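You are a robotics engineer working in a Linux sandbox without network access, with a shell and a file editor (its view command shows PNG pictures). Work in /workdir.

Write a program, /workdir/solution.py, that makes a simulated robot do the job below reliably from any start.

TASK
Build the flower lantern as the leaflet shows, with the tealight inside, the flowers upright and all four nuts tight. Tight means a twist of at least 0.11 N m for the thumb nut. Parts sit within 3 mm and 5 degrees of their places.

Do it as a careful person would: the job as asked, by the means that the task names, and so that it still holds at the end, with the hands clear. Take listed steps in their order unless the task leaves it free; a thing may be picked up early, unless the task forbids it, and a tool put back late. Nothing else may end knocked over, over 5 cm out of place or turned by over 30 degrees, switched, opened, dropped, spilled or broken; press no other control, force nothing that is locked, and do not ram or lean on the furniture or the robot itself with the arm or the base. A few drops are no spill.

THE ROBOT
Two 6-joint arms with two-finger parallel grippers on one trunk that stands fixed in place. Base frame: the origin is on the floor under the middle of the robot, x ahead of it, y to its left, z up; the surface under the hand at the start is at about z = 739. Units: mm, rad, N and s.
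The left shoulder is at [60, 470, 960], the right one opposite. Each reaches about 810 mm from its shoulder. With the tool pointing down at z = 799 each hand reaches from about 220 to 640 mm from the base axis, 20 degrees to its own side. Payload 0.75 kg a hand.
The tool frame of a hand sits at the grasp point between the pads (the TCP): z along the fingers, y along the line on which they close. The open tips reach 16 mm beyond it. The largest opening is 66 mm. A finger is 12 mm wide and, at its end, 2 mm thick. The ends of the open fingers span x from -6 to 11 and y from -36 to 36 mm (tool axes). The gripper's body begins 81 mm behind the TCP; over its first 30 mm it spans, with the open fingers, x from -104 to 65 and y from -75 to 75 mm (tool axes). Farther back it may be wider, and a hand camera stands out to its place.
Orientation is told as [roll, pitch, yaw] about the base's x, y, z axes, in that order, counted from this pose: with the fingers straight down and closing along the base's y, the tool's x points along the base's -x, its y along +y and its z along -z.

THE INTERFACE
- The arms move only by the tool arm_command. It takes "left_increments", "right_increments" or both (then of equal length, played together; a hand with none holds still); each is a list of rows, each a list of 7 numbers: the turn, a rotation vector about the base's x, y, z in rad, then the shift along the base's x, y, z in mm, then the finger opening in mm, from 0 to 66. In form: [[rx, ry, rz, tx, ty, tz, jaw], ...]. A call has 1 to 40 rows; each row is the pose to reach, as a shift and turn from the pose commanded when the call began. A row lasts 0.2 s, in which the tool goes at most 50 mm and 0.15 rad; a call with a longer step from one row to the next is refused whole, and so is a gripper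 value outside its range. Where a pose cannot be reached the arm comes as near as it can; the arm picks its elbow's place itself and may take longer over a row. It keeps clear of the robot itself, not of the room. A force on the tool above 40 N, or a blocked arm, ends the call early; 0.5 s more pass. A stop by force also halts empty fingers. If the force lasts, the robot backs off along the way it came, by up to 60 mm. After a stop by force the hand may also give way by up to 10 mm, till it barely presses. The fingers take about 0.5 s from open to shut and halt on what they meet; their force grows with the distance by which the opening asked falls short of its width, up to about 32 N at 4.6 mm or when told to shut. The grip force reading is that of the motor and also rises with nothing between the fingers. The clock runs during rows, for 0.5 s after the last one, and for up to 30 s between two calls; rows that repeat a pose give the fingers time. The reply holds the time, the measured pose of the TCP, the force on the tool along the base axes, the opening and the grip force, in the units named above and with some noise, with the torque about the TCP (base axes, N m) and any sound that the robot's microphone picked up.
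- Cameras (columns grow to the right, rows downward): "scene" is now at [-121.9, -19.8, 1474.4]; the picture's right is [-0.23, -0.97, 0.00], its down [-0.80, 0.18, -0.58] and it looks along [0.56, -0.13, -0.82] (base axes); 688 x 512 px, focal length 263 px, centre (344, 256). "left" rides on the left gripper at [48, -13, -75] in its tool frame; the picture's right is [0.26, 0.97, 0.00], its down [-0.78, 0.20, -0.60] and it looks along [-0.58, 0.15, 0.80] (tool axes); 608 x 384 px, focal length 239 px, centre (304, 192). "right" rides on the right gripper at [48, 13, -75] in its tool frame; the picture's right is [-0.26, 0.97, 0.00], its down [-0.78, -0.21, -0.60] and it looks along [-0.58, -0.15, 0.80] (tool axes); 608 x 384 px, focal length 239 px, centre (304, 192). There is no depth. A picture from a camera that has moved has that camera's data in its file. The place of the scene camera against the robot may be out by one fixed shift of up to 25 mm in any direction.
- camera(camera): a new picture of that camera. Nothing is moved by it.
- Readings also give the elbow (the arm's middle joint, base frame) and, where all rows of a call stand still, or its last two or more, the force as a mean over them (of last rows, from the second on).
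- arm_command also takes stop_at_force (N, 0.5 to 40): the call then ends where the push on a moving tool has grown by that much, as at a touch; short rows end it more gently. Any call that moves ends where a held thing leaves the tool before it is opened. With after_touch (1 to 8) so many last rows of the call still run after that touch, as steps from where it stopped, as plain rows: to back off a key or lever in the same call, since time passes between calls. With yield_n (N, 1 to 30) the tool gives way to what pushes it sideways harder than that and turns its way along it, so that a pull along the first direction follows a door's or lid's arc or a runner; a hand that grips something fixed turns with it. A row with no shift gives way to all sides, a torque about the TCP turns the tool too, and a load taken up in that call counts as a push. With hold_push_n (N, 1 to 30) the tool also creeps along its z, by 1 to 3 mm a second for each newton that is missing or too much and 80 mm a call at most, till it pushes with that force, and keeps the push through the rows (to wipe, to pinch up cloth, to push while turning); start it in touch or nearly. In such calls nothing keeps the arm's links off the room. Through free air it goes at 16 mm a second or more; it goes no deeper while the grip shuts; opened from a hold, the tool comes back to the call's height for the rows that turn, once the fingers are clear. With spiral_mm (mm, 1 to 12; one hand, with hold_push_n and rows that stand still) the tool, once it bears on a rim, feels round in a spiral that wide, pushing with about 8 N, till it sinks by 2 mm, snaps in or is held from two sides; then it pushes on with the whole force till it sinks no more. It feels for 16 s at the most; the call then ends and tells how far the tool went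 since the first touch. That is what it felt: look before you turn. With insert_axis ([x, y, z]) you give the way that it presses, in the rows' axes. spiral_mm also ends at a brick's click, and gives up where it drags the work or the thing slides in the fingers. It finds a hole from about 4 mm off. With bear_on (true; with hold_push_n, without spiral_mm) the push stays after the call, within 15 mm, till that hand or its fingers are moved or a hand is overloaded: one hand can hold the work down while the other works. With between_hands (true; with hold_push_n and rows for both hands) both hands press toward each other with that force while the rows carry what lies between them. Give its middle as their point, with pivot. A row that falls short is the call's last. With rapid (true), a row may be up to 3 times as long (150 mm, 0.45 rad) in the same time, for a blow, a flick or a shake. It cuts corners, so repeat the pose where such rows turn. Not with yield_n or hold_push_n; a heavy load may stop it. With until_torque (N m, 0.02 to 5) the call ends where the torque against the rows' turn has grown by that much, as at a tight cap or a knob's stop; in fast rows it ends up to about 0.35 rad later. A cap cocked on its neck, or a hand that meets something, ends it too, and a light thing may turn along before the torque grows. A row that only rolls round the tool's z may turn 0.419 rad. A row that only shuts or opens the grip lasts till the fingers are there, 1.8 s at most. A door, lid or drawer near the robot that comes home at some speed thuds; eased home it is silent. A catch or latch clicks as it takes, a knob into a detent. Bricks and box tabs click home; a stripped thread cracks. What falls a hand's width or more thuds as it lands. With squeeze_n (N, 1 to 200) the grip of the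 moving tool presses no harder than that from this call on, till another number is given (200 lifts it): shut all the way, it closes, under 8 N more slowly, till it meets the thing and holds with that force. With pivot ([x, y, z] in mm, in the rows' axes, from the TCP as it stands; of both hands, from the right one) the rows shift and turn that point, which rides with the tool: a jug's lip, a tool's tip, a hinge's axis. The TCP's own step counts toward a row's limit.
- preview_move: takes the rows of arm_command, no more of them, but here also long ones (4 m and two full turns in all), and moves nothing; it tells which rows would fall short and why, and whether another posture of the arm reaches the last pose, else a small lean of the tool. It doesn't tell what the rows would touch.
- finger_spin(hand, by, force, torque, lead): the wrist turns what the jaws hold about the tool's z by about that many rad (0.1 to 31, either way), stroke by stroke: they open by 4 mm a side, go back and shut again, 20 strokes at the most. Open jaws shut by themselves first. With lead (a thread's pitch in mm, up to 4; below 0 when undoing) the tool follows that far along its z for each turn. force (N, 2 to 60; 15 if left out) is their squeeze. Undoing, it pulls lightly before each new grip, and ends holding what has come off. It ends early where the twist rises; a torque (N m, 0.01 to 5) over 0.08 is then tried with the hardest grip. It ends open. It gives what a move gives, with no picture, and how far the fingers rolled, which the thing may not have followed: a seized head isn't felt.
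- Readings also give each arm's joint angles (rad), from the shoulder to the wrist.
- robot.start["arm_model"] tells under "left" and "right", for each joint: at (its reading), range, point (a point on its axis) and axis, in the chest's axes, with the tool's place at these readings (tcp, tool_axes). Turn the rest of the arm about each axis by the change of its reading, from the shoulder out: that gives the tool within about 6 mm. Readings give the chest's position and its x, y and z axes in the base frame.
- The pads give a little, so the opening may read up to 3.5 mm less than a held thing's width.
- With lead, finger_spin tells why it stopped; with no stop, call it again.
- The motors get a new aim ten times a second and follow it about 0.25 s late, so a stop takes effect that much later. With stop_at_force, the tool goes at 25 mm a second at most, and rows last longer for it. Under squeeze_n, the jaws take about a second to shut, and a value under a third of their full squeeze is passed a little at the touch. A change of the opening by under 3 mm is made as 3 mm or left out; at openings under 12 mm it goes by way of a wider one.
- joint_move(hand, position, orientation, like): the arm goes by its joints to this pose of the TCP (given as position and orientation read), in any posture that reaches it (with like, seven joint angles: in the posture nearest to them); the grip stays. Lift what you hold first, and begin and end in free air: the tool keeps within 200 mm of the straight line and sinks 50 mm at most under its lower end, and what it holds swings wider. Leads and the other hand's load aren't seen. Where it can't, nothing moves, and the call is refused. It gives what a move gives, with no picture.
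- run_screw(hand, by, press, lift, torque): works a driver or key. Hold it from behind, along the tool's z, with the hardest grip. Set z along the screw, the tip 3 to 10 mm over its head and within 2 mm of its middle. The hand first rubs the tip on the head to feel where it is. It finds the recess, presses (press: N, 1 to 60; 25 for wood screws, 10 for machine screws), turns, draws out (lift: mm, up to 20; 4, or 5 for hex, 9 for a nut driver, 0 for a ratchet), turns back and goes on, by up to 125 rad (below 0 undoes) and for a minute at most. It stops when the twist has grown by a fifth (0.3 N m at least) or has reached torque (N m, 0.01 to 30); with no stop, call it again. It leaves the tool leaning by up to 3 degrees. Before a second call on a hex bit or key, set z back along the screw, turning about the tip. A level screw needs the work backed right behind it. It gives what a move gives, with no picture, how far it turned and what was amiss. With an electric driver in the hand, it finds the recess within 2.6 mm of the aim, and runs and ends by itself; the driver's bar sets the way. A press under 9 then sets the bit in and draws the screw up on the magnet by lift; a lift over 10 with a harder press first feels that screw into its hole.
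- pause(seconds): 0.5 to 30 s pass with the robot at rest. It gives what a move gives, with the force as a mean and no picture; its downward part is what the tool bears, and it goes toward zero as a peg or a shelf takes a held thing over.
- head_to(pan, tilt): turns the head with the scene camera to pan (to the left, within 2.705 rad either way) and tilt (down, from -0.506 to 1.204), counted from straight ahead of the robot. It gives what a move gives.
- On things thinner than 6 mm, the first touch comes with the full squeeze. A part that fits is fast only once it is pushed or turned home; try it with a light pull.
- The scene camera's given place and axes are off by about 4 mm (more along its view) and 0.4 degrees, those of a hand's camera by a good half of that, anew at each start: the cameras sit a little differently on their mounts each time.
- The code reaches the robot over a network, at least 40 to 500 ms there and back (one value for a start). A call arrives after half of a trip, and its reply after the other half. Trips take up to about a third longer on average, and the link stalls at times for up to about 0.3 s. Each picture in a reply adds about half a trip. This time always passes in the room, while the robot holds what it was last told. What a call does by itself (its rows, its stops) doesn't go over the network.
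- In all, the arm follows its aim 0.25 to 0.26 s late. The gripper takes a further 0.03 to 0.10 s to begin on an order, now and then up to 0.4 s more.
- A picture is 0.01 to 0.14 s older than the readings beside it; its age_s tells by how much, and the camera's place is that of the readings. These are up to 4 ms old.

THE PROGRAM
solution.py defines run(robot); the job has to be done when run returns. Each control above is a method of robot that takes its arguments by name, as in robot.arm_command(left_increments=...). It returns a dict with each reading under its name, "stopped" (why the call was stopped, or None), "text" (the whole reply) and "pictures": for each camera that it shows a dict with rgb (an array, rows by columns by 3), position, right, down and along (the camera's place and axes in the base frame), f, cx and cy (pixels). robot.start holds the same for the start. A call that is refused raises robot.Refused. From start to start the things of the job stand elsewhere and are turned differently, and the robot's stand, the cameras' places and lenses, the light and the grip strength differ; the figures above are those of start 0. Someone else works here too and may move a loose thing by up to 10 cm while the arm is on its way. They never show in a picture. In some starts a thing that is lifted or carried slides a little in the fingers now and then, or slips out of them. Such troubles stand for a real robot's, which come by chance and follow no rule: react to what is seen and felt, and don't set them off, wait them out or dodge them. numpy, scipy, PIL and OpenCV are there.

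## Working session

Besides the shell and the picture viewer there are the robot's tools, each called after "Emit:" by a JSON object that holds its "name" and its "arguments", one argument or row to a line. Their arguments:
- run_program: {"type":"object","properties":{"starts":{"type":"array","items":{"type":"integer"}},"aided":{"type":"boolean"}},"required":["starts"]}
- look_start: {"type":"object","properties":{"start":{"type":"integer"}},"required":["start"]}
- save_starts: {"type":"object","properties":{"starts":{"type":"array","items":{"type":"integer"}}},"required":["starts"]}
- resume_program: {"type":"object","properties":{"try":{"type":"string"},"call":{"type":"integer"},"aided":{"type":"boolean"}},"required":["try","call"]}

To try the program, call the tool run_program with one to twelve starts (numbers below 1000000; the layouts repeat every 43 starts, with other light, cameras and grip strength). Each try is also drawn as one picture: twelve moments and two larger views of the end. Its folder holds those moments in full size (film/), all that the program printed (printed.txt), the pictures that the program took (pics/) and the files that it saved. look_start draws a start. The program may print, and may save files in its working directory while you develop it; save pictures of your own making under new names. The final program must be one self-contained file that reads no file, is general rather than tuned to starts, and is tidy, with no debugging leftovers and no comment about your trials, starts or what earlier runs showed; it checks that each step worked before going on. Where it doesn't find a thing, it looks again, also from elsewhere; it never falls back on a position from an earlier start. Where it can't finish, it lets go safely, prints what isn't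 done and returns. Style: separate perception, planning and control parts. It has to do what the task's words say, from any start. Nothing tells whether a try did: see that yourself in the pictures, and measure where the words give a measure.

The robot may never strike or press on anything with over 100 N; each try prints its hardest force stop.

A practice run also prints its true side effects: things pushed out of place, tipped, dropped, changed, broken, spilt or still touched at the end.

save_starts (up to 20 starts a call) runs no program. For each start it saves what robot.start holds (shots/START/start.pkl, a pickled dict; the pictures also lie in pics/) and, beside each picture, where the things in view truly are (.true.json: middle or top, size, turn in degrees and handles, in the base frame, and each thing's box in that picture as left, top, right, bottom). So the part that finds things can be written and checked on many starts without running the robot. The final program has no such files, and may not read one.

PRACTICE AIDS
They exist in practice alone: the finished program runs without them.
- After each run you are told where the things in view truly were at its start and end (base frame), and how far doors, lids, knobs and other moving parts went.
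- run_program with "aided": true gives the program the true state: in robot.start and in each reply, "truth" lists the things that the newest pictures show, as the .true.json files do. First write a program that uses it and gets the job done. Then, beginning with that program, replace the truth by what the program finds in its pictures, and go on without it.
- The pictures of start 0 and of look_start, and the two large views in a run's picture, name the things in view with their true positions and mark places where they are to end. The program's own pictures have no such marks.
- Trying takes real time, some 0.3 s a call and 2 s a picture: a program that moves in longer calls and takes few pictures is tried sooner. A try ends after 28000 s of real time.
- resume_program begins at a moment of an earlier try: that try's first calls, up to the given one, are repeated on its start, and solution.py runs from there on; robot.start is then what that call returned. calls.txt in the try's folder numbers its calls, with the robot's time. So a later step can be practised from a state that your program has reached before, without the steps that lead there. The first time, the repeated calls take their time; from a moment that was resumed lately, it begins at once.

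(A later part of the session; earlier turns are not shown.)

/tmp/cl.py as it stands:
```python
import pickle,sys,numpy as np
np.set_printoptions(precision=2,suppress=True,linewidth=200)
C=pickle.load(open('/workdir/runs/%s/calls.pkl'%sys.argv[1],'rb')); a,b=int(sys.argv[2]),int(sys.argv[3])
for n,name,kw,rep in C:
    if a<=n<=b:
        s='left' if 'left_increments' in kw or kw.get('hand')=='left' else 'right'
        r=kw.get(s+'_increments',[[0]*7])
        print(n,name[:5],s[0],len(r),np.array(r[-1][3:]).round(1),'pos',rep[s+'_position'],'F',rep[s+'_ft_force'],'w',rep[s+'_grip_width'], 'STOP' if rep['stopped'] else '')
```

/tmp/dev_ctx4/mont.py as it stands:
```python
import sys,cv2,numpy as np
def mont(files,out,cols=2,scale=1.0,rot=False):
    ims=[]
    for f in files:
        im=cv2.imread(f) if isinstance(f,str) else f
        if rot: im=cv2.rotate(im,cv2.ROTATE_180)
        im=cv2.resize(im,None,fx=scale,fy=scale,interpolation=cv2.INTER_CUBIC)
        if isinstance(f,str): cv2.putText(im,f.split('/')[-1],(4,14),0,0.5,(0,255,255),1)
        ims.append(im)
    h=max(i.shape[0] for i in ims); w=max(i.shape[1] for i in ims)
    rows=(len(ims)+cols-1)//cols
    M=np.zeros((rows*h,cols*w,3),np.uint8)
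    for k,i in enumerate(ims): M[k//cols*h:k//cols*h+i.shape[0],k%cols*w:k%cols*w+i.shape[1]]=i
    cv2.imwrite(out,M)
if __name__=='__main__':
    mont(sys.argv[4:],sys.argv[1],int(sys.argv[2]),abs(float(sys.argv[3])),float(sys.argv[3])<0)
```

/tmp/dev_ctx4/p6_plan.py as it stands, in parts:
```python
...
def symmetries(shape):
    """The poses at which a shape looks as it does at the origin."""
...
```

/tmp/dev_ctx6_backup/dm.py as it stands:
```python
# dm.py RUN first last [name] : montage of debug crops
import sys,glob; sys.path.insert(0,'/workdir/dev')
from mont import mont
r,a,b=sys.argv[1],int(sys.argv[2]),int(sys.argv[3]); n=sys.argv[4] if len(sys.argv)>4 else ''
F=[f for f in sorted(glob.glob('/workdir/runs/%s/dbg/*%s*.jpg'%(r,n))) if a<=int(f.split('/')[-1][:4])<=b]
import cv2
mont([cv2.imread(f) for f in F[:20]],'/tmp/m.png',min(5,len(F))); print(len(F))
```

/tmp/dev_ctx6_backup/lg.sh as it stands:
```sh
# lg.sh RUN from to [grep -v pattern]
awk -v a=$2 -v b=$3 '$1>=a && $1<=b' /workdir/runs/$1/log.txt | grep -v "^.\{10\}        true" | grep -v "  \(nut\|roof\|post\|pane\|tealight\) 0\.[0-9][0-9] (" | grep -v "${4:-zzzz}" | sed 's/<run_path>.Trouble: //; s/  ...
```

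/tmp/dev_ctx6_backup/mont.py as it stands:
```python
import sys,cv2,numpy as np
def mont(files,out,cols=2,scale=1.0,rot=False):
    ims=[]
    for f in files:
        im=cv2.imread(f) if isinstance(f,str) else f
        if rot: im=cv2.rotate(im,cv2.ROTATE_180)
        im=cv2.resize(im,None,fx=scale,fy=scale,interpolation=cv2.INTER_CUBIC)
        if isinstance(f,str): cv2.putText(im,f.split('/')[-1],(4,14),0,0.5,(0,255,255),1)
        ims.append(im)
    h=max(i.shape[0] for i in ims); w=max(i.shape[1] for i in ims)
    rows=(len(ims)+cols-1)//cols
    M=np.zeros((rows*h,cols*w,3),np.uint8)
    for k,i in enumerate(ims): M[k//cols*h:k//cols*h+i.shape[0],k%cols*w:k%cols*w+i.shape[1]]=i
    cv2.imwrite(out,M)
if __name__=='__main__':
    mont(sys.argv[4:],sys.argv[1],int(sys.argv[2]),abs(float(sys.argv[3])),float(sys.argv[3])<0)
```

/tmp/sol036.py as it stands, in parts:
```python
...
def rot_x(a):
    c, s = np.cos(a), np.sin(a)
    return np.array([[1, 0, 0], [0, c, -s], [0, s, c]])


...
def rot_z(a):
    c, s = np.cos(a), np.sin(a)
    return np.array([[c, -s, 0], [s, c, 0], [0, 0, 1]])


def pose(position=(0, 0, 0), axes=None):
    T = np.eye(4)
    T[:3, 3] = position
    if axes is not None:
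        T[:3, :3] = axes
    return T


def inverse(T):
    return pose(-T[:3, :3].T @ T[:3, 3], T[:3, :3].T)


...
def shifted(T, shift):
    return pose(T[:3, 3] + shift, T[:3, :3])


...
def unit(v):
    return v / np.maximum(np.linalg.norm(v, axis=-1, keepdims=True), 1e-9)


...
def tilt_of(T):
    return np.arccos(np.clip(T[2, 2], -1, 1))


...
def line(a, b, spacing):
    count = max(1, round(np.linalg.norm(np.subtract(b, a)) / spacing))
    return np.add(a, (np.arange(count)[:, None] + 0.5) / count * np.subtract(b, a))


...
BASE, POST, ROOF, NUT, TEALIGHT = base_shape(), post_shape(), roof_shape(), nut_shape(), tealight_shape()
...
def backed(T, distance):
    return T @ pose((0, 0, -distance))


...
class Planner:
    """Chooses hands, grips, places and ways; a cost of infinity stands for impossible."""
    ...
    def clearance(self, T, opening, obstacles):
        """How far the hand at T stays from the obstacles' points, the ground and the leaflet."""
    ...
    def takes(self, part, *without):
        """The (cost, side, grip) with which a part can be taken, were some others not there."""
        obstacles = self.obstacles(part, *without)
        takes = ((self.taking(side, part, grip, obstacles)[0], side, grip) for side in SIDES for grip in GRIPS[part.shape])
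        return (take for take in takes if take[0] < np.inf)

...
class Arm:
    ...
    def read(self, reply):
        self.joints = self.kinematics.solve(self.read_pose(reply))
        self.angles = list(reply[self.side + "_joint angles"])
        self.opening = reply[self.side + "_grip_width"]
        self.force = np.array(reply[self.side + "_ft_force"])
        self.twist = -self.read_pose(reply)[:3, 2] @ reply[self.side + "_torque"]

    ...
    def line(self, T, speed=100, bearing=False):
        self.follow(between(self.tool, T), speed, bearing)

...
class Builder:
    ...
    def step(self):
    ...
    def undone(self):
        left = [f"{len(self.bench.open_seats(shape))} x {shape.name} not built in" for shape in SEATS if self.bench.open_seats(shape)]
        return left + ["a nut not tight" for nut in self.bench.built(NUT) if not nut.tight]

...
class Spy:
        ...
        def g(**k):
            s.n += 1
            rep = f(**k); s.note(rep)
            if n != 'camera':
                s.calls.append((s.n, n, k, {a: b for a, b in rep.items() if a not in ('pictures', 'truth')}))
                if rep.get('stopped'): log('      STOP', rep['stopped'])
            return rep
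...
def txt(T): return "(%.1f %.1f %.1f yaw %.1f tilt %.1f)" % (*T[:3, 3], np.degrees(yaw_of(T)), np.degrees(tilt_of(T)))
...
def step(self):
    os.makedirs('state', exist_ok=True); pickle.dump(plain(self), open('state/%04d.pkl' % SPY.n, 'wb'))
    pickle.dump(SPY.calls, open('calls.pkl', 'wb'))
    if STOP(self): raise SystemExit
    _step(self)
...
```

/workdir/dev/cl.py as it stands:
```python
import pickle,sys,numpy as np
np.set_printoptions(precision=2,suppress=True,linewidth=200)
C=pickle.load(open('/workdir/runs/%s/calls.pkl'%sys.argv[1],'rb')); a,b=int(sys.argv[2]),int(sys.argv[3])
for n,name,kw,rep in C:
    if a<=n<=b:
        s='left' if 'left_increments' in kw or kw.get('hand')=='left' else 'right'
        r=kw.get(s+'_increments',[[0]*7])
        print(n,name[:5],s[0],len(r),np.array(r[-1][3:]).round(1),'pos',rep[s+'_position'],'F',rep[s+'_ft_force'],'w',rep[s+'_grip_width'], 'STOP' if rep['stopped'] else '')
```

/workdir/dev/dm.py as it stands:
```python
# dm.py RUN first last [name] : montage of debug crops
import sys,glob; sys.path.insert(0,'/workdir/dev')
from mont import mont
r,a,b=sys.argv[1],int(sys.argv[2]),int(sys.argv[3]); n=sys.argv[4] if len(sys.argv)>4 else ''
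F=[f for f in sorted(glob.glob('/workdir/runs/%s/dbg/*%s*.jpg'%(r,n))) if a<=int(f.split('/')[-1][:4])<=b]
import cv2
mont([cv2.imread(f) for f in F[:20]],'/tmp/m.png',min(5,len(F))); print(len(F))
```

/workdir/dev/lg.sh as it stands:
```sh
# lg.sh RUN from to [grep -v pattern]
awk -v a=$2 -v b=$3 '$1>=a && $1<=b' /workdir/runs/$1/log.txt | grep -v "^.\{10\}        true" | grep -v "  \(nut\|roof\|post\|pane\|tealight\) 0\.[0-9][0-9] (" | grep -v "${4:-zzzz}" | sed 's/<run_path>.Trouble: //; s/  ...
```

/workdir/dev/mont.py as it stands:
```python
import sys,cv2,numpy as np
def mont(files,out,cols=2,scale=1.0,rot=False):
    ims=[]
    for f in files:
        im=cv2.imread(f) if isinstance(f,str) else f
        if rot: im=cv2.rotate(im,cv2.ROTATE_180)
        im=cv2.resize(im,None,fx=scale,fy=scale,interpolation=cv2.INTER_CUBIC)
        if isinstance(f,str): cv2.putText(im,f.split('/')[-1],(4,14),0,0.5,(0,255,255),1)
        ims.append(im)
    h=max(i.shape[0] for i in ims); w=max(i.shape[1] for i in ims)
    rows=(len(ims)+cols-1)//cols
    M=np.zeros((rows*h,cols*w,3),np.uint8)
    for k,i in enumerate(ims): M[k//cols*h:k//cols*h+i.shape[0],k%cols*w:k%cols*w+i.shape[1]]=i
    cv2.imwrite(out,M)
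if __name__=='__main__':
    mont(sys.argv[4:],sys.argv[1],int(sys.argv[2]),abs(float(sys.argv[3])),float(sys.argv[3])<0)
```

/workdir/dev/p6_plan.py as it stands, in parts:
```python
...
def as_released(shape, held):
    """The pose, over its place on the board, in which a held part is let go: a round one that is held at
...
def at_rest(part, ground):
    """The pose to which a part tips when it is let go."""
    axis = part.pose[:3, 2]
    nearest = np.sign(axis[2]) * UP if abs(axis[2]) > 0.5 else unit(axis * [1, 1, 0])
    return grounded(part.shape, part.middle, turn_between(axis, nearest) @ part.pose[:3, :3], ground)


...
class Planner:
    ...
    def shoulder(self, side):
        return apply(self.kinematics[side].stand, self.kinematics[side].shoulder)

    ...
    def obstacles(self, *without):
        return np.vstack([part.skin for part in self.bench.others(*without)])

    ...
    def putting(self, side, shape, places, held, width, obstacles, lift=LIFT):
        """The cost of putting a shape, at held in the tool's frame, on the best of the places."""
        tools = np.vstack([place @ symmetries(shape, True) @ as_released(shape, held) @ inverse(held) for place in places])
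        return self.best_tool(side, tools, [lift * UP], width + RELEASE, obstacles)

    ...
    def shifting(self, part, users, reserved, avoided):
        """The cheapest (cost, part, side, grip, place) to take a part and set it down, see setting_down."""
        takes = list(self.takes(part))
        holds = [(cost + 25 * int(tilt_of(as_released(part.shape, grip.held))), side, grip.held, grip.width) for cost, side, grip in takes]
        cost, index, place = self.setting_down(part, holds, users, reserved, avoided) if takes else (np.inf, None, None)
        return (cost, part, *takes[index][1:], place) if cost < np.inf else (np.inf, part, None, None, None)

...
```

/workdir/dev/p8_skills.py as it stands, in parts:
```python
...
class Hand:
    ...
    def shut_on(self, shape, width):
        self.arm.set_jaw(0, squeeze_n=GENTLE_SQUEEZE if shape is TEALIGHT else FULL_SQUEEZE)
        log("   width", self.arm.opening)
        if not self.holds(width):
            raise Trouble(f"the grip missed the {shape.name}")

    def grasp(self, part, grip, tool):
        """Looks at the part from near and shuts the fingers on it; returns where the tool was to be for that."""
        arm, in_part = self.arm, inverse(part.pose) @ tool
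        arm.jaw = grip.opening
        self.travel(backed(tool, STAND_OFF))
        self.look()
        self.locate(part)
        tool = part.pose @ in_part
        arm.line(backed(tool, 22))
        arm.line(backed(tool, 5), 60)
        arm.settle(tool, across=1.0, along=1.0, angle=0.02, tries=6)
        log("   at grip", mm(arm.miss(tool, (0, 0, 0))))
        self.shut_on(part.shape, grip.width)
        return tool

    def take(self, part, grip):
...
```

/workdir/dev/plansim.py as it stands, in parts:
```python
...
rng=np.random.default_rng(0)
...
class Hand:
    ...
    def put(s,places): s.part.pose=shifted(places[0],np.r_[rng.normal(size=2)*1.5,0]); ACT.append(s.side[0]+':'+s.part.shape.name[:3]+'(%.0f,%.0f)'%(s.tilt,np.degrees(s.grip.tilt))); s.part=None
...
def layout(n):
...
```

```bash
cd /workdir; grep -n "DRAG\|TROUBLE\|BUILD\|SHIFT\|at grip\|width\|put \|reversal\|turned" runs/036_start152/log.txt | cut -c1-150 | sed -n '30,140p' | grep -v "turned"; python3 dev/cl.py 036_start152 562 567
```

```text
274: 328  556    at grip [ -0.    0.1  -0.    0.1 -10.7   3.8]
275: 329  558    width 2.6
298: 351  590 BUILD pane (439.4 -138.2 749.8 yaw 0.1 tilt 2.4) seat 2 right 0
301: 356  602    at grip [-0.   0.3  1.   0.8 -2.8 -2.3]
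302: 357  603    width 2.6
325: 376  629 BUILD roof (300.4 280.8 750.0 yaw 18.7 tilt 0.1) seat 0 left 5
328: 383  644    at grip [ 0.   0.4  0.4  2.7 -0.3  2.5]
329: 384  646    width 30.4
348: 399  667 BUILD nut (374.1 -117.9 750.3 yaw -0.0 tilt 2.3) seat 3 right 0
351: 408  684    at grip [-0.6 -0.4  0.5  6.5  2.  -2.9]
352: 409  686    width 17.2
356: 412  688    reversal -0.75
380: 447  746    width 17.2
385: 456  760    width 17.5
390: 467  776    width 17.2
395: 478  793    width 17.5
399: 485  805    width 17.2
403: 492  817    width 17.5
423: 516  847    width 17.2
469: 561  896 SHIFT nut (216.3 -113.3 746.6 yaw -0.0 tilt 50.3) -> (310.1 175.0 749.3 yaw -0.1 tilt 0.0) right -70 9.3
472: 565  909    at grip [-10.3  -1.7 -16.9 -37.3  23.2 -10.8]
473: 566  910    width 0.0
474: 566  910 TROUBLE <run_path>.Trouble: the grip missed the nut ['work', 'step', 'step', 'shift', 'take', 'grasp', 'shut_on']
492: 626 1011 SHIFT nut (526.7 -297.5 748.7 yaw 6.3 tilt 84.0) -> (235.0 130.1 749.3 yaw -0.1 tilt 0.0) right 100 31.2
495: 631 1037    at grip [ 0.1  0.9  0.8  1.5  2.1 -1.4]
496: 632 1038    width 17.2
500: 635 1040    reversal -0.65
503: 639 1050    put 0.4 [ -2.4 -13.5   7.4]
507: 643 1055 SHIFT nut (215.2 -112.7 745.0 yaw -0.0 tilt 47.7) -> (474.9 54.6 749.3 yaw -0.1 tilt 0.0) right -60 14.1
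510: 653 1078    at grip [-0.5 -1.8 -0.2 -0.3 -7.   1.7]
511: 654 1080    width 18.2
515: 657 1082    reversal -0.36
518: 661 1092    put 0.9 [ -7.5 -10.5   5.9]
522: 665 1097 SHIFT nut (476.8 49.9 749.2 yaw -105.2 tilt 0.0) -> (505.4 279.5 749.3 yaw -0.1 tilt 0.0) left -10 4.6
525: 672 1120    at grip [ 0.2 -0.3  0.1  0.9  6.7  1. ]
526: 673 1121    width 17.8
530: 676 1124    reversal -0.24
533: 680 1135    put -0.9 [-5.8  2.2  6.9]
537: 684 1139 BUILD nut (506.6 280.0 748.8 yaw -60.2 tilt 0.0) seat 0 left 0
540: 690 1149    at grip [-0.4  0.3  0.2 -2.   0.2 -1.2]
541: 691 1150    width 18.2
545: 694 1153    reversal -0.73
563: 713 1189    width 18.2
567: 720 1201    width 18.2
572: 729 1215    width 17.2
577: 739 1230    width 17.2
581: 746 1242    width 17.2
585: 753 1254    width 17.2
609: 777 1281 SHIFT nut (527.3 -252.4 748.3 yaw 3.5 tilt 84.3) -> (234.0 -319.9 749.3 yaw -0.1 tilt 0.0) right 100 27.7
612: 788 1304    at grip [  1.6   0.8   1.8   0.  -10.6   6.1]
613: 789 1305    width 16.8
617: 792 1308    reversal -0.98
620: 796 1319    put -2.1 [-1.6 -4.7 23.9]
624: 800 1323 SHIFT nut (235.6 125.3 758.3 yaw 91.2 tilt 90.7) -> (505.4 279.5 749.3 yaw -0.1 tilt 0.0) left 100 28.1
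627: 809 1344    at grip [ 0.5  0.4  0.7 -2.9 -8.1 -2. ]
628: 810 1345    width 17.2
632: 813 1347    reversal -0.52
635: 817 1358    put -0.7 [-2.2 -0.7  8.7]
639: 821 1363 SHIFT nut (500.1 280.3 759.1 yaw -13.5 tilt 91.1) -> (505.4 279.5 749.3 yaw -0.1 tilt 0.0) left 100 26.5
642: 827 1372    at grip [-0.8  0.3  0.4  2.3  5.  -3.1]
643: 828 1373    width 17.2
647: 831 1376    reversal -0.32
650: 835 1382    put -0.4 [-1.   0.  10.9]
654: 839 1386 SHIFT nut (500.3 282.4 758.9 yaw -15.5 tilt 90.6) -> (505.4 279.5 749.3 yaw -0.1 tilt 0.0) left 100 26.6
657: 844 1394    at grip [-0.2 -0.  -0.8  4.2  2.9 -1.4]
658: 845 1395    width 17.2
662: 848 1397    reversal -0.47
665: 852 1403    put -0.6 [-1.1  0.4  6.7]
669: 856 1408 SHIFT nut (500.0 280.8 759.2 yaw -13.8 tilt 91.2) -> (505.4 279.5 749.3 yaw -0.1 tilt 0.0) left 100 26.5
672: 862 1416    at grip [-0.1 -0.1  1.  -4.6 -6.  -4.1]
673: 863 1417    width 17.2
677: 866 1420    reversal -0.66
680: 870 1426    put -0.4 [-7.3  4.   5.9]
684: 874 1430 SHIFT nut (502.8 279.9 758.9 yaw -16.4 tilt 90.4) -> (505.4 279.5 749.3 yaw -0.1 tilt 0.0) left 100 26.6
687: 883 1442    at grip [ 0.3  0.  -0.3 -6.2 -6.7 -2.5]
688: 884 1444    width 16.8
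692: 887 1446    reversal -0.58
695: 891 1452    put -0.5 [-7.8  2.5  7.8]
699: 895 1456 SHIFT nut (502.8 279.5 759.0 yaw -14.9 tilt 90.2) -> (505.4 279.5 749.3 yaw -0.1 tilt 0.0) left 100 26.6
702: 904 1468    at grip [-1.   0.1  0.5 -5.4  9.1 -6.9]
703: 905 1469    width 17.2
707: 908 1471    reversal -0.75
710: 912 1477    put -0.9 [-3.7  0.6  8.8]
714: 916 1483 SHIFT nut (500.4 280.1 759.0 yaw -13.9 tilt 91.0) -> (505.4 279.5 749.3 yaw -0.1 tilt 0.0) left 100 26.5
717: 926 1496    at grip [-1.7  0.8  0.8  5.2  4.7  8.1]
718: 927 1497    width 17.2
722: 930 1499    reversal -0.58
725: 934 1505    put -0.3 [-6.1  3.4  5.4]
729: 938 1509 SHIFT nut (501.6 280.0 759.2 yaw -13.7 tilt 90.7) -> (505.4 279.5 749.3 yaw -0.1 tilt 0.0) left -80 20.8
732: 943 1523    at grip [ 0.5  0.4  0.6 -3.5 -0.4 -2.6]
733: 944 1524    width 18.2
737: 947 1526    reversal -0.65
740: 951 1536    put -0.6 [-7.2  4.6  7. ]
744: 955 1540 BUILD nut (506.3 274.7 749.0 yaw -105.3 tilt 0.1) seat 1 left 0
747: 960 1551    at grip [ 0.7  0.1 -0.2  5.5 -1.8 -3.5]
748: 961 1552    width 18.2
752: 964 1554    reversal -0.67
770: 984 1591    width 17.2
562 arm_c r 11 [-147.6  -97.9 -153.1   34. ] pos [235.6, -120.3, 803.6] F [1.1, 0.9, 2.1] w 34.0 
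564 arm_c r 4 [ -2.6   7.9 -21.8  34. ] pos [229.6, -116.7, 780.8] F [-6.9, -10.1, 8.1] w 34.0 
565 arm_c r 4 [ -7.4   5.3 -15.7  34. ] pos [232.1, -109.6, 777.8] F [-5.1, -17.5, 21.5] w 34.0 
566 arm_c r 1 [0. 0. 0. 0.] pos [232.1, -108.9, 777.9] F [-5.2, -13.2, 20.5] w 0.0 
567 arm_c l 1 [ 1.5 -0.6  0.3 41.4] pos [260.8, 437.5, 1002.7] F [-1.5, 0.3, -2.0] w 41.2 
```

```bash
cd /workdir; sed -n 639,668p runs/036_start152/log.txt | cut -c1-165;  sed -n 729,744p runs/036_start152/log.txt | cut -c1-165; python3 dev/dm.py 036_start152 821 840; grep -h "SHIFT nut" runs/03[3-6]_*/log.txt | awk '{print $(NF-1)}' | sort -n | uniq -c | tr '\n' ';'
```

```text
 821 1363 SHIFT nut (500.1 280.3 759.1 yaw -13.5 tilt 91.1) -> (505.4 279.5 749.3 yaw -0.1 tilt 0.0) left 100 26.5
 823 1366    locate nut (500.5 280.1 758.9 yaw -13.6 tilt 91.1) [ 0.3 -0.2 -0.2 -0.1 -0.3 -2.8] 0.96 268
 823 1366         true [510.0, 280.0, 760.0] -105.0 90 mine-true [-3.9 -1.3 -1.2]
 827 1372    at grip [-0.8  0.3  0.4  2.3  5.  -3.1]
 828 1373    width 17.2
 829 1373    gripped [0.4 0.1 0.1 1.5 1.  9.7] 0.93 164
 831 1376    held [ 0.1 -0.1 -0.1 -1.8  1.3 -9.8] 0.93 167
 831 1376         true [510.0, 281.0, 783.0] -105.0 90 mine-true [-4.4 -1.3 -0. ]
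 831 1376    reversal -0.32
 833 1377    held [ 0.1 -0.  -0.2 -0.   1.3 -0. ] 0.92 164
 833 1377         true [509.0, 281.0, 789.0] -106.0 89 mine-true [-4.3 -1.1  0.3]
 835 1382    put -0.4 [-1.   0.  10.9]
 839 1386    locate nut (500.3 282.4 758.9 yaw -15.5 tilt 90.6) [ 0.1  0.2 -0.4  2.8 10.3 -7.5] 0.93 283
 839 1386         true [510.0, 282.0, 760.0] -106.0 90 mine-true [-4.2 -1.2 -1.1]
 839 1386 sites 6.5 [(328, 0)]
 839 1386 SHIFT nut (500.3 282.4 758.9 yaw -15.5 tilt 90.6) -> (505.4 279.5 749.3 yaw -0.1 tilt 0.0) left 100 26.6
 841 1389    locate nut (500.6 282.2 758.7 yaw -15.3 tilt 91.3) [ 0.3 -0.2 -0.2  3.2 11.5  3.6] 0.93 269
 841 1389         true [510.0, 282.0, 760.0] -106.0 90 mine-true [-3.9 -1.3 -1.4]
 844 1394    at grip [-0.2 -0.  -0.8  4.2  2.9 -1.4]
 845 1395    width 17.2
 846 1395    gripped [-2.3  0.2  0.3  0.6 -0.7  3.5] 0.91 167
 848 1397    held [ 0.1 -0.  -0.1 -0.8  0.6 -3.4] 0.90 167
 848 1397         true [512.0, 280.0, 783.0] -106.0 89 mine-true [-4.3 -0.5 -0.6]
 848 1397    reversal -0.47
 850 1399    held [ 0.1  0.  -0.2 -0.2  1.1  0. ] 0.92 167
 850 1399         true [509.0, 281.0, 788.0] -105.0 88 mine-true [-4.1 -0.9 -0.4]
 852 1403    put -0.6 [-1.1  0.4  6.7]
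 856 1408    locate nut (500.0 280.8 759.2 yaw -13.8 tilt 91.2) [-0.1 -0.2 -0.1  5.3 20.5 21.7] 0.92 278
 856 1408         true [510.0, 280.0, 760.0] -106.0 90 mine-true [-4.4 -0.6 -0.9]
 856 1408 sites 6.5 [(328, 0)]
 938 1509 SHIFT nut (501.6 280.0 759.2 yaw -13.7 tilt 90.7) -> (505.4 279.5 749.3 yaw -0.1 tilt 0.0) left -80 20.8
 940 1518    locate nut (501.8 279.8 759.1 yaw -15.2 tilt 90.5) [  0.2  -0.2  -0.1  -1.1  -3.6 -27.3] 0.95 268
 940 1518         true [512.0, 279.0, 760.0] -105.0 90 mine-true [-4.7 -0.7 -1. ]
 943 1523    at grip [ 0.5  0.4  0.6 -3.5 -0.4 -2.6]
 944 1524    width 18.2
 945 1524    gripped [-0.1  0.1 -0.1 -0.6 -5.5 -3.1] 0.96 170
 947 1526    held [ 0.1 -0.  -0.2  0.5 -1.3  3.1] 0.95 170
 947 1526         true [513.0, 280.0, 784.0] -105.0 90 mine-true [-4.4 -1.3 -0.6]
 947 1526    reversal -0.65
 949 1532    held [-0.  -0.   0.1  0.1 -1.5  0.7] 0.85 170
 949 1532         true [512.0, 281.0, 791.0] -9.0 33 mine-true [-5.3 -1.5 -0.3]
 951 1536    put -0.6 [-7.2  4.6  7. ]
 955 1540    locate nut (506.3 274.7 749.0 yaw -105.3 tilt 0.1) [-0.5 -2.2  0.3  1.2  0.2  0.4] 0.92 284
 955 1540         true [511.0, 276.0, 757.0] 7.0 0 mine-true [-4.7 -1.3 -2.2]
 955 1540 sites 3.2 [(328, 0)]
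 955 1540 BUILD nut (506.3 274.7 749.0 yaw -105.3 tilt 0.1) seat 1 left 0
5
      9 -80;     14 -70;      2 -60;      3 -50;      7 -40;      2 -30;      6 -20;      5 -10;      5 -5;     48 0;      3 5;      7 60;      9 100;      3 130;      2 140;     18 150;
```

View /tmp/m.png

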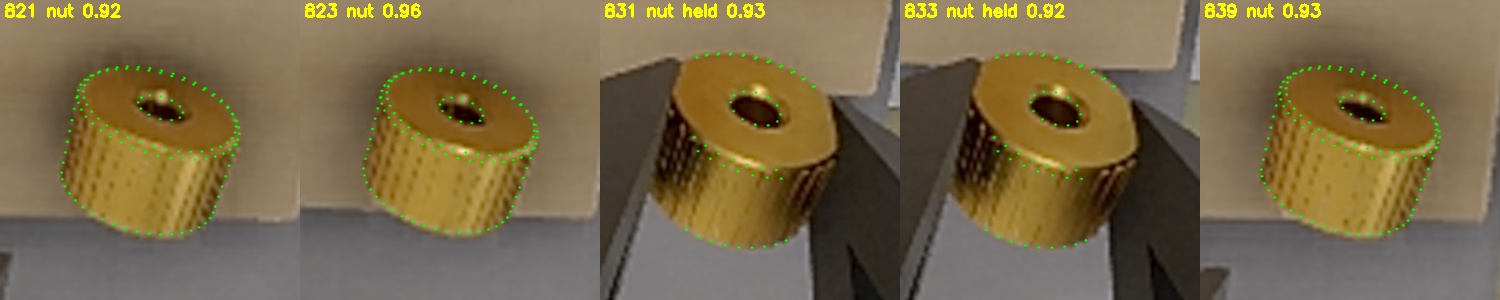

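```bash
cd /workdir; cat dev/plansim.py; cat /tmp/ps.sh; sed -n 1,60p dev/offl.py; cat dev/lib.py | head -30
```

```text
# offline: planning on true layouts with teleporting hands
exec(open('/workdir/dev/lib.py').read())
from tab import truth
NAMES={'lantern base':BASE,'battery tealight':TEALIGHT,'lantern roof':ROOF,'grooved post':POST,'flower pane':PANE,'thumb nut':NUT}
VERB='-v' in sys.argv
def log(*a):
    if VERB: print('   ',*a)
rng=np.random.default_rng(0)
class FakeArm:
    def __init__(s,r,side): s.side=side; s.kinematics=Kinematics((60,470*SIDES[side],960),np.eye(4))
Arm=FakeArm
class Hand:
    def __init__(s,arm,planner): s.side=arm.side; s.planner=planner; s.bench=planner.bench; s.part=None
    def park(s): pass
    def take(s,part,grip):
        t=s.planner.taking(s.side,part,grip,s.planner.obstacles(part))[1]; assert t is not None
        s.part,s.grip,s.held=part,grip,grip.held; s.tilt=np.degrees(np.arccos(-t[2,2]))
    def placing(s,places): return places[0]
    def put(s,places): s.part.pose=shifted(places[0],np.r_[rng.normal(size=2)*1.5,0]); ACT.append(s.side[0]+':'+s.part.shape.name[:3]+'(%.0f,%.0f)'%(s.tilt,np.degrees(s.grip.tilt))); s.part=None
    def build(s,seat):
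        p=s.part; p.seat=seat; p.pose=s.bench.seat_pose(p.shape,seat); p.tight=True; s.part=None
        ACT.append(p.shape.name[0].upper() if p.shape is not PANE else 'F')
        s.bench.move_base(moved(s.bench.base.pose,rng.normal(size=6)*np.array([1,1,0,0,0,0.01])*(3 if p.shape is NUT else 1)))
    def drag(s,grip,route):
        T=T0=s.bench.base.pose
        for st in np.diff(route,axis=0): T=trailing(T,grip,st)
        s.bench.move_base(moved(T,rng.normal(size=6)*[2,2,0,0,0,0.03])); ACT.append('%s:DRAG(%d,%d,%d)'%(s.side[0],*s.bench.base.pose[:2,3],np.degrees(wrap(yaw_of(T)-yaw_of(T0)))))
def layout(n):
    T=truth(n); B=Builder(None); bench=B.bench
    b=[t for t in T if 'board' in t['name']]
    c=b[0]['centre'] if b else [min(t['centre'][0] for t in T if 'post' in t['name'])-25,max(t['centre'][1] for t in T if 'post' in t['name'])-275]
    bench.board=standing(c[0],c[1],750.4)
    for t in T:
        sh=NAMES.get(t['name'])
        if sh is None: continue
        R=rot_z(np.radians(t['yaw'])); tl=np.radians(t['tilt'])
        if not sh.turns and 0.1<tl<3: R=rot(tl*np.cross(UP,bench.outward(np.array(t['centre'])))) if tl<1.4 else R@rot_x(tl)
        P=pose(t['centre']-R@sh.middle,R)
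        if sh.turns: P[2,3]=750.4
        if sh is BASE: bench.base.pose=P
        else: bench.parts.append(Part(sh,P))
        if sh is PANE: bench.racks.append(Part(RACK,P))
    if bench.missing(NUT): bench.parts.append(Part(NUT,standing(c[0]-100,c[1]-120,750.4) if n!=3 else standing(504,-323,750.4)))
    return B
MAPS=[]
def drawmap(b,text):
    im=np.full((300,480,3),255,np.uint8); f=lambda p:np.int32(np.c_[240-(p[:,1]-b.board[1,3])*0.6,150-(p[:,0]-b.board[0,3])*0.6])
    cv2.polylines(im,[f(apply(b.board,np.array([[150,320,0],[-150,320,0],[-150,-320,0],[150,-320,0]])))],True,(0,0,0))
    for p in b.parts+b.racks: cv2.fillConvexPoly(im,cv2.convexHull(f(p.skin)),{BASE:(0,80,160),ROOF:(0,160,0),NUT:(0,200,255),PANE:(255,0,255),TEALIGHT:(200,200,0)}.get(p.shape,(90,90,90)))
    for s in (1,-1): cv2.circle(im,tuple(map(int,f(np.array([[60,470*s,0]]))[0])),int(585*.6),(255,0,0))
    cv2.putText(im,text,(4,16),0,0.6,(0,0,255),2); return im
if __name__=='__main__':
  for n in [int(a) for a in sys.argv[1:] if a.isdigit()] or range(43):
    B=layout(n); ACT=[]; t=time.time(); err=''; p0=B.bench.base.pose[:2,3].copy()
    try:
        for k in range(45):
            if not B.undone(): break
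            B.step()
    except Trouble as e:
        err='!!!! '+str(e); P=B.planner
        for p in B.bench.loose():
            if p.shape.name in str(e):
                o=P.obstacles(p); ok=lambda o:[(s[0],round(np.degrees(g.tilt))) for s in SIDES for g in GRIPS[p.shape] if P.taking(s,p,g,o)[0]<np.inf]
                rough=[(s[0],round(np.degrees(g.tilt))) for s in SIDES for g in GRIPS[p.shape] if P.rough_costs(s,p.pose@symmetries(p.shape)@g.tool,[LIFT*UP],STAND_OFF).min()<np.inf]
                err+='\n      %s takes %d alone %d rough %s'%(txt(p.pose),len(ok(o)),len(ok(o[:1]+1000)),rough[:1]+rough[-1:])
        if '-m' in sys.argv: MAPS.append(drawmap(B.bench,str(n)))
    print(n,'(%d,%d) (%d,%d)'%(*B.bench.board[:2,3],*p0),' '.join(ACT).replace('P P P P','PPPP').replace('F F F F','FFFF'),err,'UNDONE' if B.undone() else '','%.0fs'%(time.time()-t),flush=True)
  if MAPS: mont(MAPS,'/tmp/map%s.png'%sys.argv[-1],4)
export OMP_NUM_THREADS=1 OPENBLAS_NUM_THREADS=1; cd /workdir; A=("$@"); h=$(( (${#A[@]}+1)/2 ))
(python3 dev/plansim.py ${A[@]:0:$h} > /tmp/a.txt 2>&1 &  python3 dev/plansim.py ${A[@]:$h} > /tmp/b.txt 2>&1; wait); cat /tmp/a.txt /tmp/b.txt | sed 's/DRAG/D/g; s/nut/n/g; s/N N/NN/g; s/N N/NN/g; s/no way was found to//; s/\.00//g; s/^\([0-9]*\) ([^)]*) ([^)]*)/\1/'| cut -c1-330
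# offline access to a dev run: state, views
exec(open('/workdir/dev/lib.py').read())
import json,re
SHAPES={s.name:s for s in (BASE,POST,ROOF,NUT,TEALIGHT,PANE,RACK,BOARD)}
class Run:
    def __init__(s,run):
        s.dir='/workdir/runs/'+run; s.calls=pickle.load(open(s.dir+'/calls.pkl','rb')); s.states=sorted(int(f[:4]) for f in os.listdir(s.dir+'/state'))
        S=s.state(s.states[0]); s.K={}
        for k,a in S['arms'].items(): K=s.K[k]=Kinematics((60,470*SIDES[k],960),a['mount']); K.errors,K.stand=a['errors'],a['stand']; K.balance=a['balance']
        s.pics={int(os.path.basename(f).split('_')[0]):f for f in glob.glob(s.dir+'/pics/*.json') if 'true' not in f and 'scene' not in f}
        s.cams=[int(l.split()[0]) for l in open(s.dir+'/calls.txt') if l.split()[-1]=='camera']
        s.pics=sorted((json.load(open(f)).get('time_s',int(os.path.basename(f).split('_')[0])),os.path.getmtime(f),f) for f in glob.glob(s.dir+'/pics/*.json') if 'true' not in f and not os.path.basename(f).startswith('000_'))
        s.cams=s.cams[len(s.cams)-len(s.pics):]; s.byc=dict(zip(s.cams,[p[2] for p in s.pics]))
    def state(s,n): return pickle.load(open(s.dir+'/state/%04d.pkl'%max(k for k in s.states if k<=n),'rb'))
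    def bench(s,n):
        S=s.state(n); b=Bench(); b.board=S['board']
        def P(d): p=Part(SHAPES[d['shape']],d['pose']); vars(p).update(d,shape=p.shape); return p
        b.parts=[P(d) for d in S['parts']]; b.base=b.parts[0]; b.racks=[P(d) for d in S['racks']]; return b
    def view(s,n):
        f=s.byc[n]; side='left' if 'left' in os.path.basename(f) else 'right'
        p=json.load(open(f)); p['rgb']=cv2.imread(f[:-4]+'png')[...,::-1].copy()
        r=[c for c in s.calls if c[0]<n]; v=View(p,side,s.K[side],r[-1][3][side+'_grip_width'] if r else 66); v.balance=s.K[side].balance; v.n=n; return v
    def views(s,a,b): return [s.view(n) for n in s.cams if a<=n<=b]
def crop(v,c,r=45,size=400,text=None):
    p,d=v.project(np.array(c,float)); rp=r*v.f/d; s=size/2/rp; M=np.array([[s,0,size/2-p[0]*s],[0,s,size/2-p[1]*s]])
    im=cv2.warpAffine(v.rgb[...,::-1].copy(),M,(size,size),flags=cv2.INTER_CUBIC); im=((im/255.)**0.6*255).astype(np.uint8)
    cv2.putText(im,text or str(v.n),(4,16),0,0.55,(0,255,255),2); return im
# dev helper: exec all parts
import glob,sys,os,pickle,time
sys.path.insert(0,'/workdir/dev')
for _f in sorted(glob.glob('/workdir/dev/p[0-9]*.py')): exec(compile(open(_f).read(),_f,'exec'))
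from mont import mont
np.set_printoptions(precision=2,suppress=True,linewidth=200)
class Thing:
    def __init__(s,shape,T): s.shape=shape; s.pose=T
def show(view,shape,T,others=(),held=False,size=450,r=None,gamma=0.7,more=(),riders=()):
    px=group_edges([Part(shape,np.eye(4)),*riders],T,view,others,held)[0]
    W=view.tool@T if held else T
    if len(px): c=(px.min(0)+px.max(0))/2; r=r or (px.max(0)-px.min(0)).max()/2+12
    else: c=view.project(W[:3,3])[0]; r=r or 80
    s=size/2/r; M=np.array([[s,0,size/2-c[0]*s],[0,s,size/2-c[1]*s]])
    im=cv2.warpAffine(view.rgb[...,::-1].copy(),M,(size,size),flags=cv2.INTER_CUBIC); im=((im/255.)**gamma*255).astype(np.uint8)
    for pts,col in [(px,(0,255,0))]+[(expected_edges(a,b,view,(),h)[0],(255,255,0)) for a,b,h in more]:
        for p in pts: cv2.circle(im,tuple(int(round(a*16)) for a in (p-c)*s+size/2),14,col,-1,cv2.LINE_AA,4)
    return im
def txt(T): return "(%.2f %.2f %.2f yaw %.2f tilt %.2f)"%(*T[:3,3],np.degrees(yaw_of(T)),np.degrees(tilt_of(T)))
def classpic(v):
    c=v.colours.astype(np.float32)/255; pal=np.array([[0,60,160],[255,80,255],[0,255,255],[255,255,255],[90,130,110]],np.float32)
    im=np.clip(np.tensordot(c[[0,1,3,4,5]].transpose(1,2,0),pal,1),0,255); im[v.free==0]*=0.4; return im.astype(np.uint8)
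def mm(d): return (d*[1,1,1,1e3,1e3,1e3]).round(2)
log=print
```

```bash
cd /workdir; cat > /tmp/e2.py <<'EOF'
from dev.sub import sub
sub('p6_plan.py', '''        tools = np.vstack([place @ symmetries(shape, True) @ as_released(shape, held) @ inverse(held) for place in places])
''', '''        released = as_released(shape, held)
        tools = np.vstack([place @ symmetries(shape, True) @ released @ inverse(held) for place in places])
        if tilt_of(released) > 1:  # laid crosswise, so that the wrist can roll to either of its ends
            tools = tools[abs(tools[:, :2, 1] @ unit((places[0][:3, 3] - self.shoulder(side))[:2])) > 0.55]
''')
sub('p6_plan.py', '''        holds = [(cost + 25 * int(tilt_of(as_released(part.shape, grip.held))), side, grip.held, grip.width) for cost, side, grip in takes]
''', '''        holds = [(cost + 40 * int(tilt_of(as_released(part.shape, grip.held))), side, grip.held, grip.width) for cost, side, grip in takes]
''')
sub('plansim.py', '''    def put(s,places): s.part.pose=shifted(places[0],np.r_[rng.normal(size=2)*1.5,0]); ACT''', '''    def put(s,places):
        tool=s.planner.putting(s.side,s.part.shape,places,s.held,s.grip.width,s.planner.obstacles(s.part))[1]; s.part.pose=tool@s.held
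        s.part.pose=shifted(at_rest(s.part,places[0][2,3]),np.r_[rng.normal(size=2)*1.5,0]); ACT''')
sub('plansim.py', '''else R@rot_x(tl)''', '''else rot_z(np.pi*('-f' in sys.argv))@R@rot_x(tl)
        if not sh.turns and tl>=3: R=rot_x(np.pi)''')
EOF
python3 /tmp/e2.py; time bash /tmp/ps.sh 12 15 23 24 40 37;  export OMP_NUM_THREADS=1; python3 dev/plansim.py -f 12 15 23 40 | sed 's/DRAG/D/g; s/nut/n/g'
```

```text
12 r:tea(10,10) T PPPP r:n(0,0) r:n(0,0) r:D(387,-94,0) FFFF R NN r:n(30,-30) N r:n(30,-120) r:n(20,-70) N   43s
15 l:roo(0,0) r:D(306,-12,8) T PPPP FFFF R NNN r:n(20,-70) N   26s
23 l:D(322,-1,35) r:tea(13,-30) T PPPP FFFF R N r:n(7,-50) N r:n(20,-70) N r:n(20,-70) N   45s
24 l:n(0,0) r:D(341,-21,-8) l:tea(8,-30) T PPPP FFFF R NN r:n(40,-40) N r:n(20,-160) r:n(20,-70) N   39s
40 l:n(0,0) r:D(354,-12,-18) T PPPP FFFF R NNN r:n(30,60) N   25s
37 T PPPP r:n(0,0) r:n(0,0) r:n(7,-50) r:n(0,0) r:D(401,-151,0) FFFF l:roo(0,0) R NNNN   49s
12 (475,30) (451,27) r:tea(10,10) T PPPP r:n(0,0) r:n(0,0) r:D(387,-94,0) FFFF R N N r:n(30,60) N l:n(40,-40) N   42s
15 (375,-70) (425,-70) l:roo(0,0) r:D(304,-12,8) T PPPP FFFF R N N N r:n(10,-80) N   35s
23 (375,-20) (425,-20) l:D(324,3,35) r:tea(13,-30) T PPPP FFFF R N r:n(7,-50) N r:n(20,110) r:n(40,-130) r:n(40,-130) l:n(40,-50) N r:n(40,-130) r:n(10,100) r:n(10,-80) N   62s
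40 (425,30) (475,30) l:n(0,0) r:D(355,-10,-18) T PPPP r:D(351,-50,0) FFFF R N N r:n(10,-10) N r:n(10,-80) N   36s
real	1m54.963s
user	3m45.860s
sys	0m0.435s
```

```bash
cd /workdir; cat > /tmp/d1.py <<'EOF'
import sys; sys.argv=['x','-f']
exec(open('/workdir/dev/plansim.py').read().split("if __name__")[0])
B=layout(23); ACT=[]
_sh=Planner.shifting
def sh(self,part,users,reserved,avoided):
    r=_sh(self,part,users,reserved,avoided)
    if part.shape is NUT:
        print(txt(part.pose), part.pose[:3,2].round(2), [(s[0],round(np.degrees(g.tilt)),round(c,1)) for c,s,g in self.takes(part)], '->', round(r[0],1), r[2], r[3] and round(np.degrees(r[3].tilt)), r[4] is not None and r[4][:3,3].round())
    return r
Planner.shifting=sh
for k in range(45):
    if not B.undone(): break
    n=len(ACT); B.step(); print('==',ACT[n:])
EOF
OMP_NUM_THREADS=1 python3 /tmp/d1.py | tail -32 | cut -c1-330
```

```text
== ['l:DRAG(325,0,35)']
== ['r:tea(13,-30)']
== ['T']
== ['P']
== ['P']
== ['P']
== ['P']
== ['F']
== ['F']
== ['F']
== ['F']
== ['R']
== ['N']
(220.92 -113.00 745.79 yaw 0.00 tilt 43.00) [-0.68 -0.    0.73] [('r', -60, np.float64(1.3)), ('r', 50, np.float64(1.5))] -> 3.5 right -60 [ 240. -320.  750.]
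(532.25 -252.10 751.00 yaw 91.00 tilt 90.00) [1.   0.02 0.  ] [('r', 100, np.float64(3.5)), ('r', 110, np.float64(1.2)), ('r', 120, np.float64(2.5)), ('r', 130, np.float64(5.1)), ('r', -130, np.float64(4.4)), ('r', -120, np.float64(2.8))] -> 44.0 right 110 [ 240. -320.  750.]
(532.28 -297.60 751.00 yaw 96.00 tilt 90.00) [0.99 0.1  0.  ] [('r', 100, np.float64(2.3)), ('r', 110, np.float64(1.1))] -> 43.9 right 110 [ 240. -320.  750.]
== ['r:nut(21,-60)']
== ['N']
(532.25 -252.10 751.00 yaw 91.00 tilt 90.00) [1.   0.02 0.  ] [('r', 100, np.float64(3.5)), ('r', 110, np.float64(1.2)), ('r', 120, np.float64(2.5)), ('r', 130, np.float64(5.1)), ('r', -130, np.float64(4.4)), ('r', -120, np.float64(2.8))] -> 50.4 right 100 [240. 115. 750.]
(532.28 -297.60 751.00 yaw 96.00 tilt 90.00) [0.99 0.1  0.  ] [('r', 100, np.float64(2.3)), ('r', 110, np.float64(1.1))] -> 49.3 right 100 [240. 115. 750.]
== ['r:nut(18,100)']
(532.25 -252.10 751.00 yaw 91.00 tilt 90.00) [1.   0.02 0.  ] [('r', 100, np.float64(3.5)), ('r', 110, np.float64(1.0)), ('r', 120, np.float64(2.2)), ('r', 130, np.float64(5.1)), ('r', -130, np.float64(4.2)), ('r', -120, np.float64(2.6))] -> 61.3 right -130 [450. 100. 750.]
(242.31 108.38 760.40 yaw 120.00 tilt 90.00) [-0.5   0.87  0.  ] [('l', -80, np.float64(7.9)), ('r', 100, np.float64(6.0))] -> 13.2 left -80 [510. 280. 750.]
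== ['l:nut(18,-80)']
== ['N']
(532.25 -252.10 751.00 yaw 91.00 tilt 90.00) [1.   0.02 0.  ] [('r', 100, np.float64(3.5)), ('r', 110, np.float64(1.0)), ('r', 120, np.float64(2.2)), ('r', 130, np.float64(5.1)), ('r', -130, np.float64(4.2)), ('r', -120, np.float64(2.6))] -> 43.8 right 110 [ 240. -320.  750.]
== ['r:nut(20,110)']
(242.23 -326.08 760.40 yaw 120.00 tilt 90.00) [-0.5   0.87  0.  ] [('r', -80, np.float64(8.4)), ('r', 100, np.float64(0.9)), ('r', 110, np.float64(1.9)), ('r', 120, np.float64(3.2)), ('r', 130, np.float64(4.8)), ('r', -140, np.float64(5.2)), ('r', -130, np.float64(3.4)), ('r', -120, np.float64(2.1))] -> 13.4 right -80 [ 240. -32
== ['r:nut(18,-80)']
== ['N']
```

```bash
cd /workdir; export OMP_NUM_THREADS=1 OPENBLAS_NUM_THREADS=1; (python3 dev/plansim.py -f 23 23 23 23 12 > /tmp/a.txt & python3 dev/plansim.py -f 24 24 15 12 23 23 > /tmp/b.txt; wait); cat /tmp/a.txt /tmp/b.txt | sed 's/.* R //; s/nut/n/g'
```

```text
N r:n(21,-60) N r:n(18,100) l:n(18,-80) N r:n(20,110) r:n(18,-80) N   47s
r:n(5,-5) N r:n(21,-60) N r:n(18,100) l:n(18,-80) N r:n(20,110) r:n(18,-80) N   52s
r:n(5,-5) N r:n(21,-60) N r:n(40,-130) l:n(20,-70) N r:n(20,110) r:n(18,-80) N   49s
N r:n(7,-50) N r:n(20,110) r:n(40,-130) l:n(20,-70) N r:n(20,110) r:n(18,-80) N   56s
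N N r:n(30,60) N r:n(40,-40) N   37s
N N r:n(40,-40) N r:n(20,-160) r:n(20,-70) N   38s
N N r:n(40,-40) N r:n(20,-160) r:n(10,-80) N   39s
N N N r:n(20,-70) N   26s
N N r:n(30,60) N r:n(40,-40) N   41s
N r:n(7,-50) N r:n(40,-130) l:n(20,-70) N r:n(20,110) r:n(18,-80) N   41s
N r:n(7,-50) N r:n(18,100) l:n(18,-80) N r:n(20,110) r:n(18,-80) N   43s
```

```bash
cd /workdir; cat > /tmp/e3.py <<'EOF'
from dev.sub import sub
sub('p8_skills.py', '''        arm, in_part = self.arm, inverse(part.pose) @ tool
        arm.jaw = grip.opening
''', '''        arm, in_part, middle = self.arm, inverse(part.pose) @ tool, part.middle
        arm.jaw = grip.opening
''')
sub('p8_skills.py', '''        tool = part.pose @ in_part
        arm.line(backed(tool, 22))
''', '''        ideal = part.pose @ in_part
        may_turn = part.shape.turns or self.planner.clearance(ideal, grip.opening, self.planner.obstacles(part)) > 1.5
        tool = ideal if may_turn else shifted(tool, part.middle - middle)
        arm.line(backed(tool, 22))
''')
sub('p8_skills.py', '''        self.shut_on(part.shape, grip.width)
        return tool
''', '''        self.shut_on(part.shape, grip.width)
        return ideal
''')
EOF
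python3 /tmp/e3.py; W=170 bash dev/lg.sh 036_start37 415 700 "true\|lantern" | cut -c1-150 | head -80
```

```text
 415 605 at seat pane 3 [0.4 0 0.8 1.9 -2.3 -0.7] 0.96 334
 415 605 sites 1.1 [(385, -100), (385, -100), (385, -100)]
 415 605 BUILD pane (541.8 -143.3 748.9 yaw 0.8 tilt 3.2) seat 1 right 10
 417 611 locate pane (542.3 -143.4 748.4 yaw 0.9 tilt 3.4) [0.5 -0.1 -0.5 3.3 0.8 1.6] 0.91 448
 422 617 at grip [0.2 -0.4 -0.2 9.6 -6.8 1.2]
 423 618 width 2.7
 424 618 gripped [-0.9 -0.1 0 -0.8 -3.7 -2.2] 0.91 268
 426 620 held [-0.3 -0.1 -0.3 1.7 -4.5 -1.9] 0.91 364
 428 624 held [0.1 0.1 0.1 -2.2 1.9 1.6] 0.97 366
 431 627 held [0 0 0.2 -0.9 0.9 -0.7] 0.94 365
 433 630 above [-1.2 -1.6 -1.8 -9.1 3.3 5.9] [0.7 1.8 11.3] [1.05 3.97 2.49 -0.69 -2.1 0.43]
 434 632 in 1.6 [-0.7 3.7 13.2]
 437 635 held [6.7 0.1 -2.5 -0.6 111.2 -0.3] 0.95 420
 441 639 above [-0.4 -0.6 -2.6 -15 6.3 5.4] [5.8 4.1 5.2] [1.94 4.63 8.01 1.72 -3.75 -0.66]
 442 641 in 0.5 [-0.6 4.3 14.3]
 445 644 held [9.9 0 1.1 2.2 133.7 1.5] 0.88 421
 449 648 above [-0.1 -0.6 -2 -9.3 3 -0.1] [2.3 2.3 -1.8] [0.35 2.02 6.24 0.91 -2.65 0.2 ]
 450 650 in -0.8 [0.6 1.4 10.8]
 453 654 held [2.4 -0.3 -1.9 2.7 42.6 -3 ] 0.92 421
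 457 658 above [0.7 -1 1.8 -8.7 -4.7 0.4] [0.1 1.2 4.1] [0.2 0.57 4.79 1.02 -0.8 -0.52]
 458 660 in -0.5 [-0.1 1 11.1]
 461 663 held [2.5 -0 -1.8 0.7 45.1 0.2] 0.93 421
 465 667 above [0.2 0.1 1.6 -8.4 -7.6 -7.6] [-0.3 0.7 2.5] [-0.94 -1.1 5.36 3.39 0.47 -1.86]
 466 669 in -1.2 [1.7 3.3 11 ]
 469 672 held [4.3 -0.3 -0.3 3.7 57.6 -4.2] 0.95 417
 473 676 above [-0.7 0.2 2.2 -7.3 -0.1 -0.4] [-0.3 0.2 2 ] [-0.43 -0.9 5.96 2.61 -0.4 -0.16]
 474 678 in -2.1 [2.3 0.5 10 ]
 477 681 held [0.8 0.3 -3.8 -3.1 40.1 3.1] 0.92 406
 478 683 above [0.1 0.3 0.4 0.5 -2.8 -2 ] [1.6 0.6 3 ] [-0.07 -1.51 6.15 2.63 -2.3 -1.17]
 479 685 in 0.3 [0.3 -0.1 10.4]
 482 688 held [1.8 0.1 -2.6 -1.3 44.8 0.9] 0.92 404
 483 690 above [0.2 -0.3 0.2 -0.9 -2.9 2.4] [0.7 0.5 2.8] [0.01 -0.47 4.1 1.86 -1.41 -2.57]
 484 691 in 1.5 [-0.2 -0.4 11.3]
 487 694 held [1.1 0.1 -2 -1.1 33.1 0.2] 0.92 401
 491 698 above [0.3 -1.6 -0.4 -8.2 -6.5 5.3] [-0.8 -1 4.6] [1.61 0.09 3.15 0.96 -0.79 -1.57]
 492 700 in 0.9 [0.3 0.6 10.2]
 495 703 held [3.1 -0.1 -3.1 1.2 68.1 -0.3] 0.92 393
 496 705 above [-0 0.1 -0.2 -0.4 1.1 -2.9] [0.7 1.7 3.1] [1.69 0.47 3.39 0.2 -0.66 -0.16]
 497 707 in 1.9 [-0.5 -0.1 10 ]
 500 710 held [1.5 0.1 -3.4 -1 54 0.2] 0.93 384
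 502 713 above [-0.2 -0.9 -1.4 -5.3 -0.1 5.1] [2.4 1.8 9.7] [1.6 0.69 3.6 -4.96 -0.53 1.01]
 503 714 in 1.5 [-0.4 1.6 9.9]
 506 718 held [3.8 -0.2 -3.3 2 78.5 -1.4] 0.96 366
 508 720 above [0.4 -3 -4.1 -12.3 2.1 -1.9] [-0.5 3.4 10.5] [0.75 6.86 6.12 -8.36 -2.81 -2.53]
 509 722 in -4.0 [0.7 2.5 8.9]
 510 722 held [8.9 -0.4 -14.5 2.1 251.1 -3.6] 0.89 332
 510 722 straight 0.251 -2.1
 513 725 held [-0.1 0.5 -5.8 -1.7 83.7 2.7] 0.99 316
 515 727 above [1.9 -2.6 -2.5 -7.1 -1.5 -3 ] [-7 1.1 10.7] [-4.31 9.99 4.82 -11.26 -5.53 -8.49]
 516 729 in -8.2 [1.8 1.9 2.9]
 517 729 held [0.9 -0 -1.3 10.6 28.1 0.7] 0.58 313
 517 729 straight 0.030 -8.3
 519 733 TROUBLE the pane jams ['work', 'step', 'step', 'build', 'lower']
 578 819 TROUBLE the pane can't be put down as it is held ['work', 'step', 'step', 'go_on_with', 'set_down', 'put']
 636 907 TROUBLE the pane can't be put down as it is held ['work', 'step', 'step', 'go_on_with', 'set_down', 'put']
 694 994 TROUBLE the pane can't be put down as it is held ['work', 'step', 'step', 'go_on_with', 'set_down', 'put']
```

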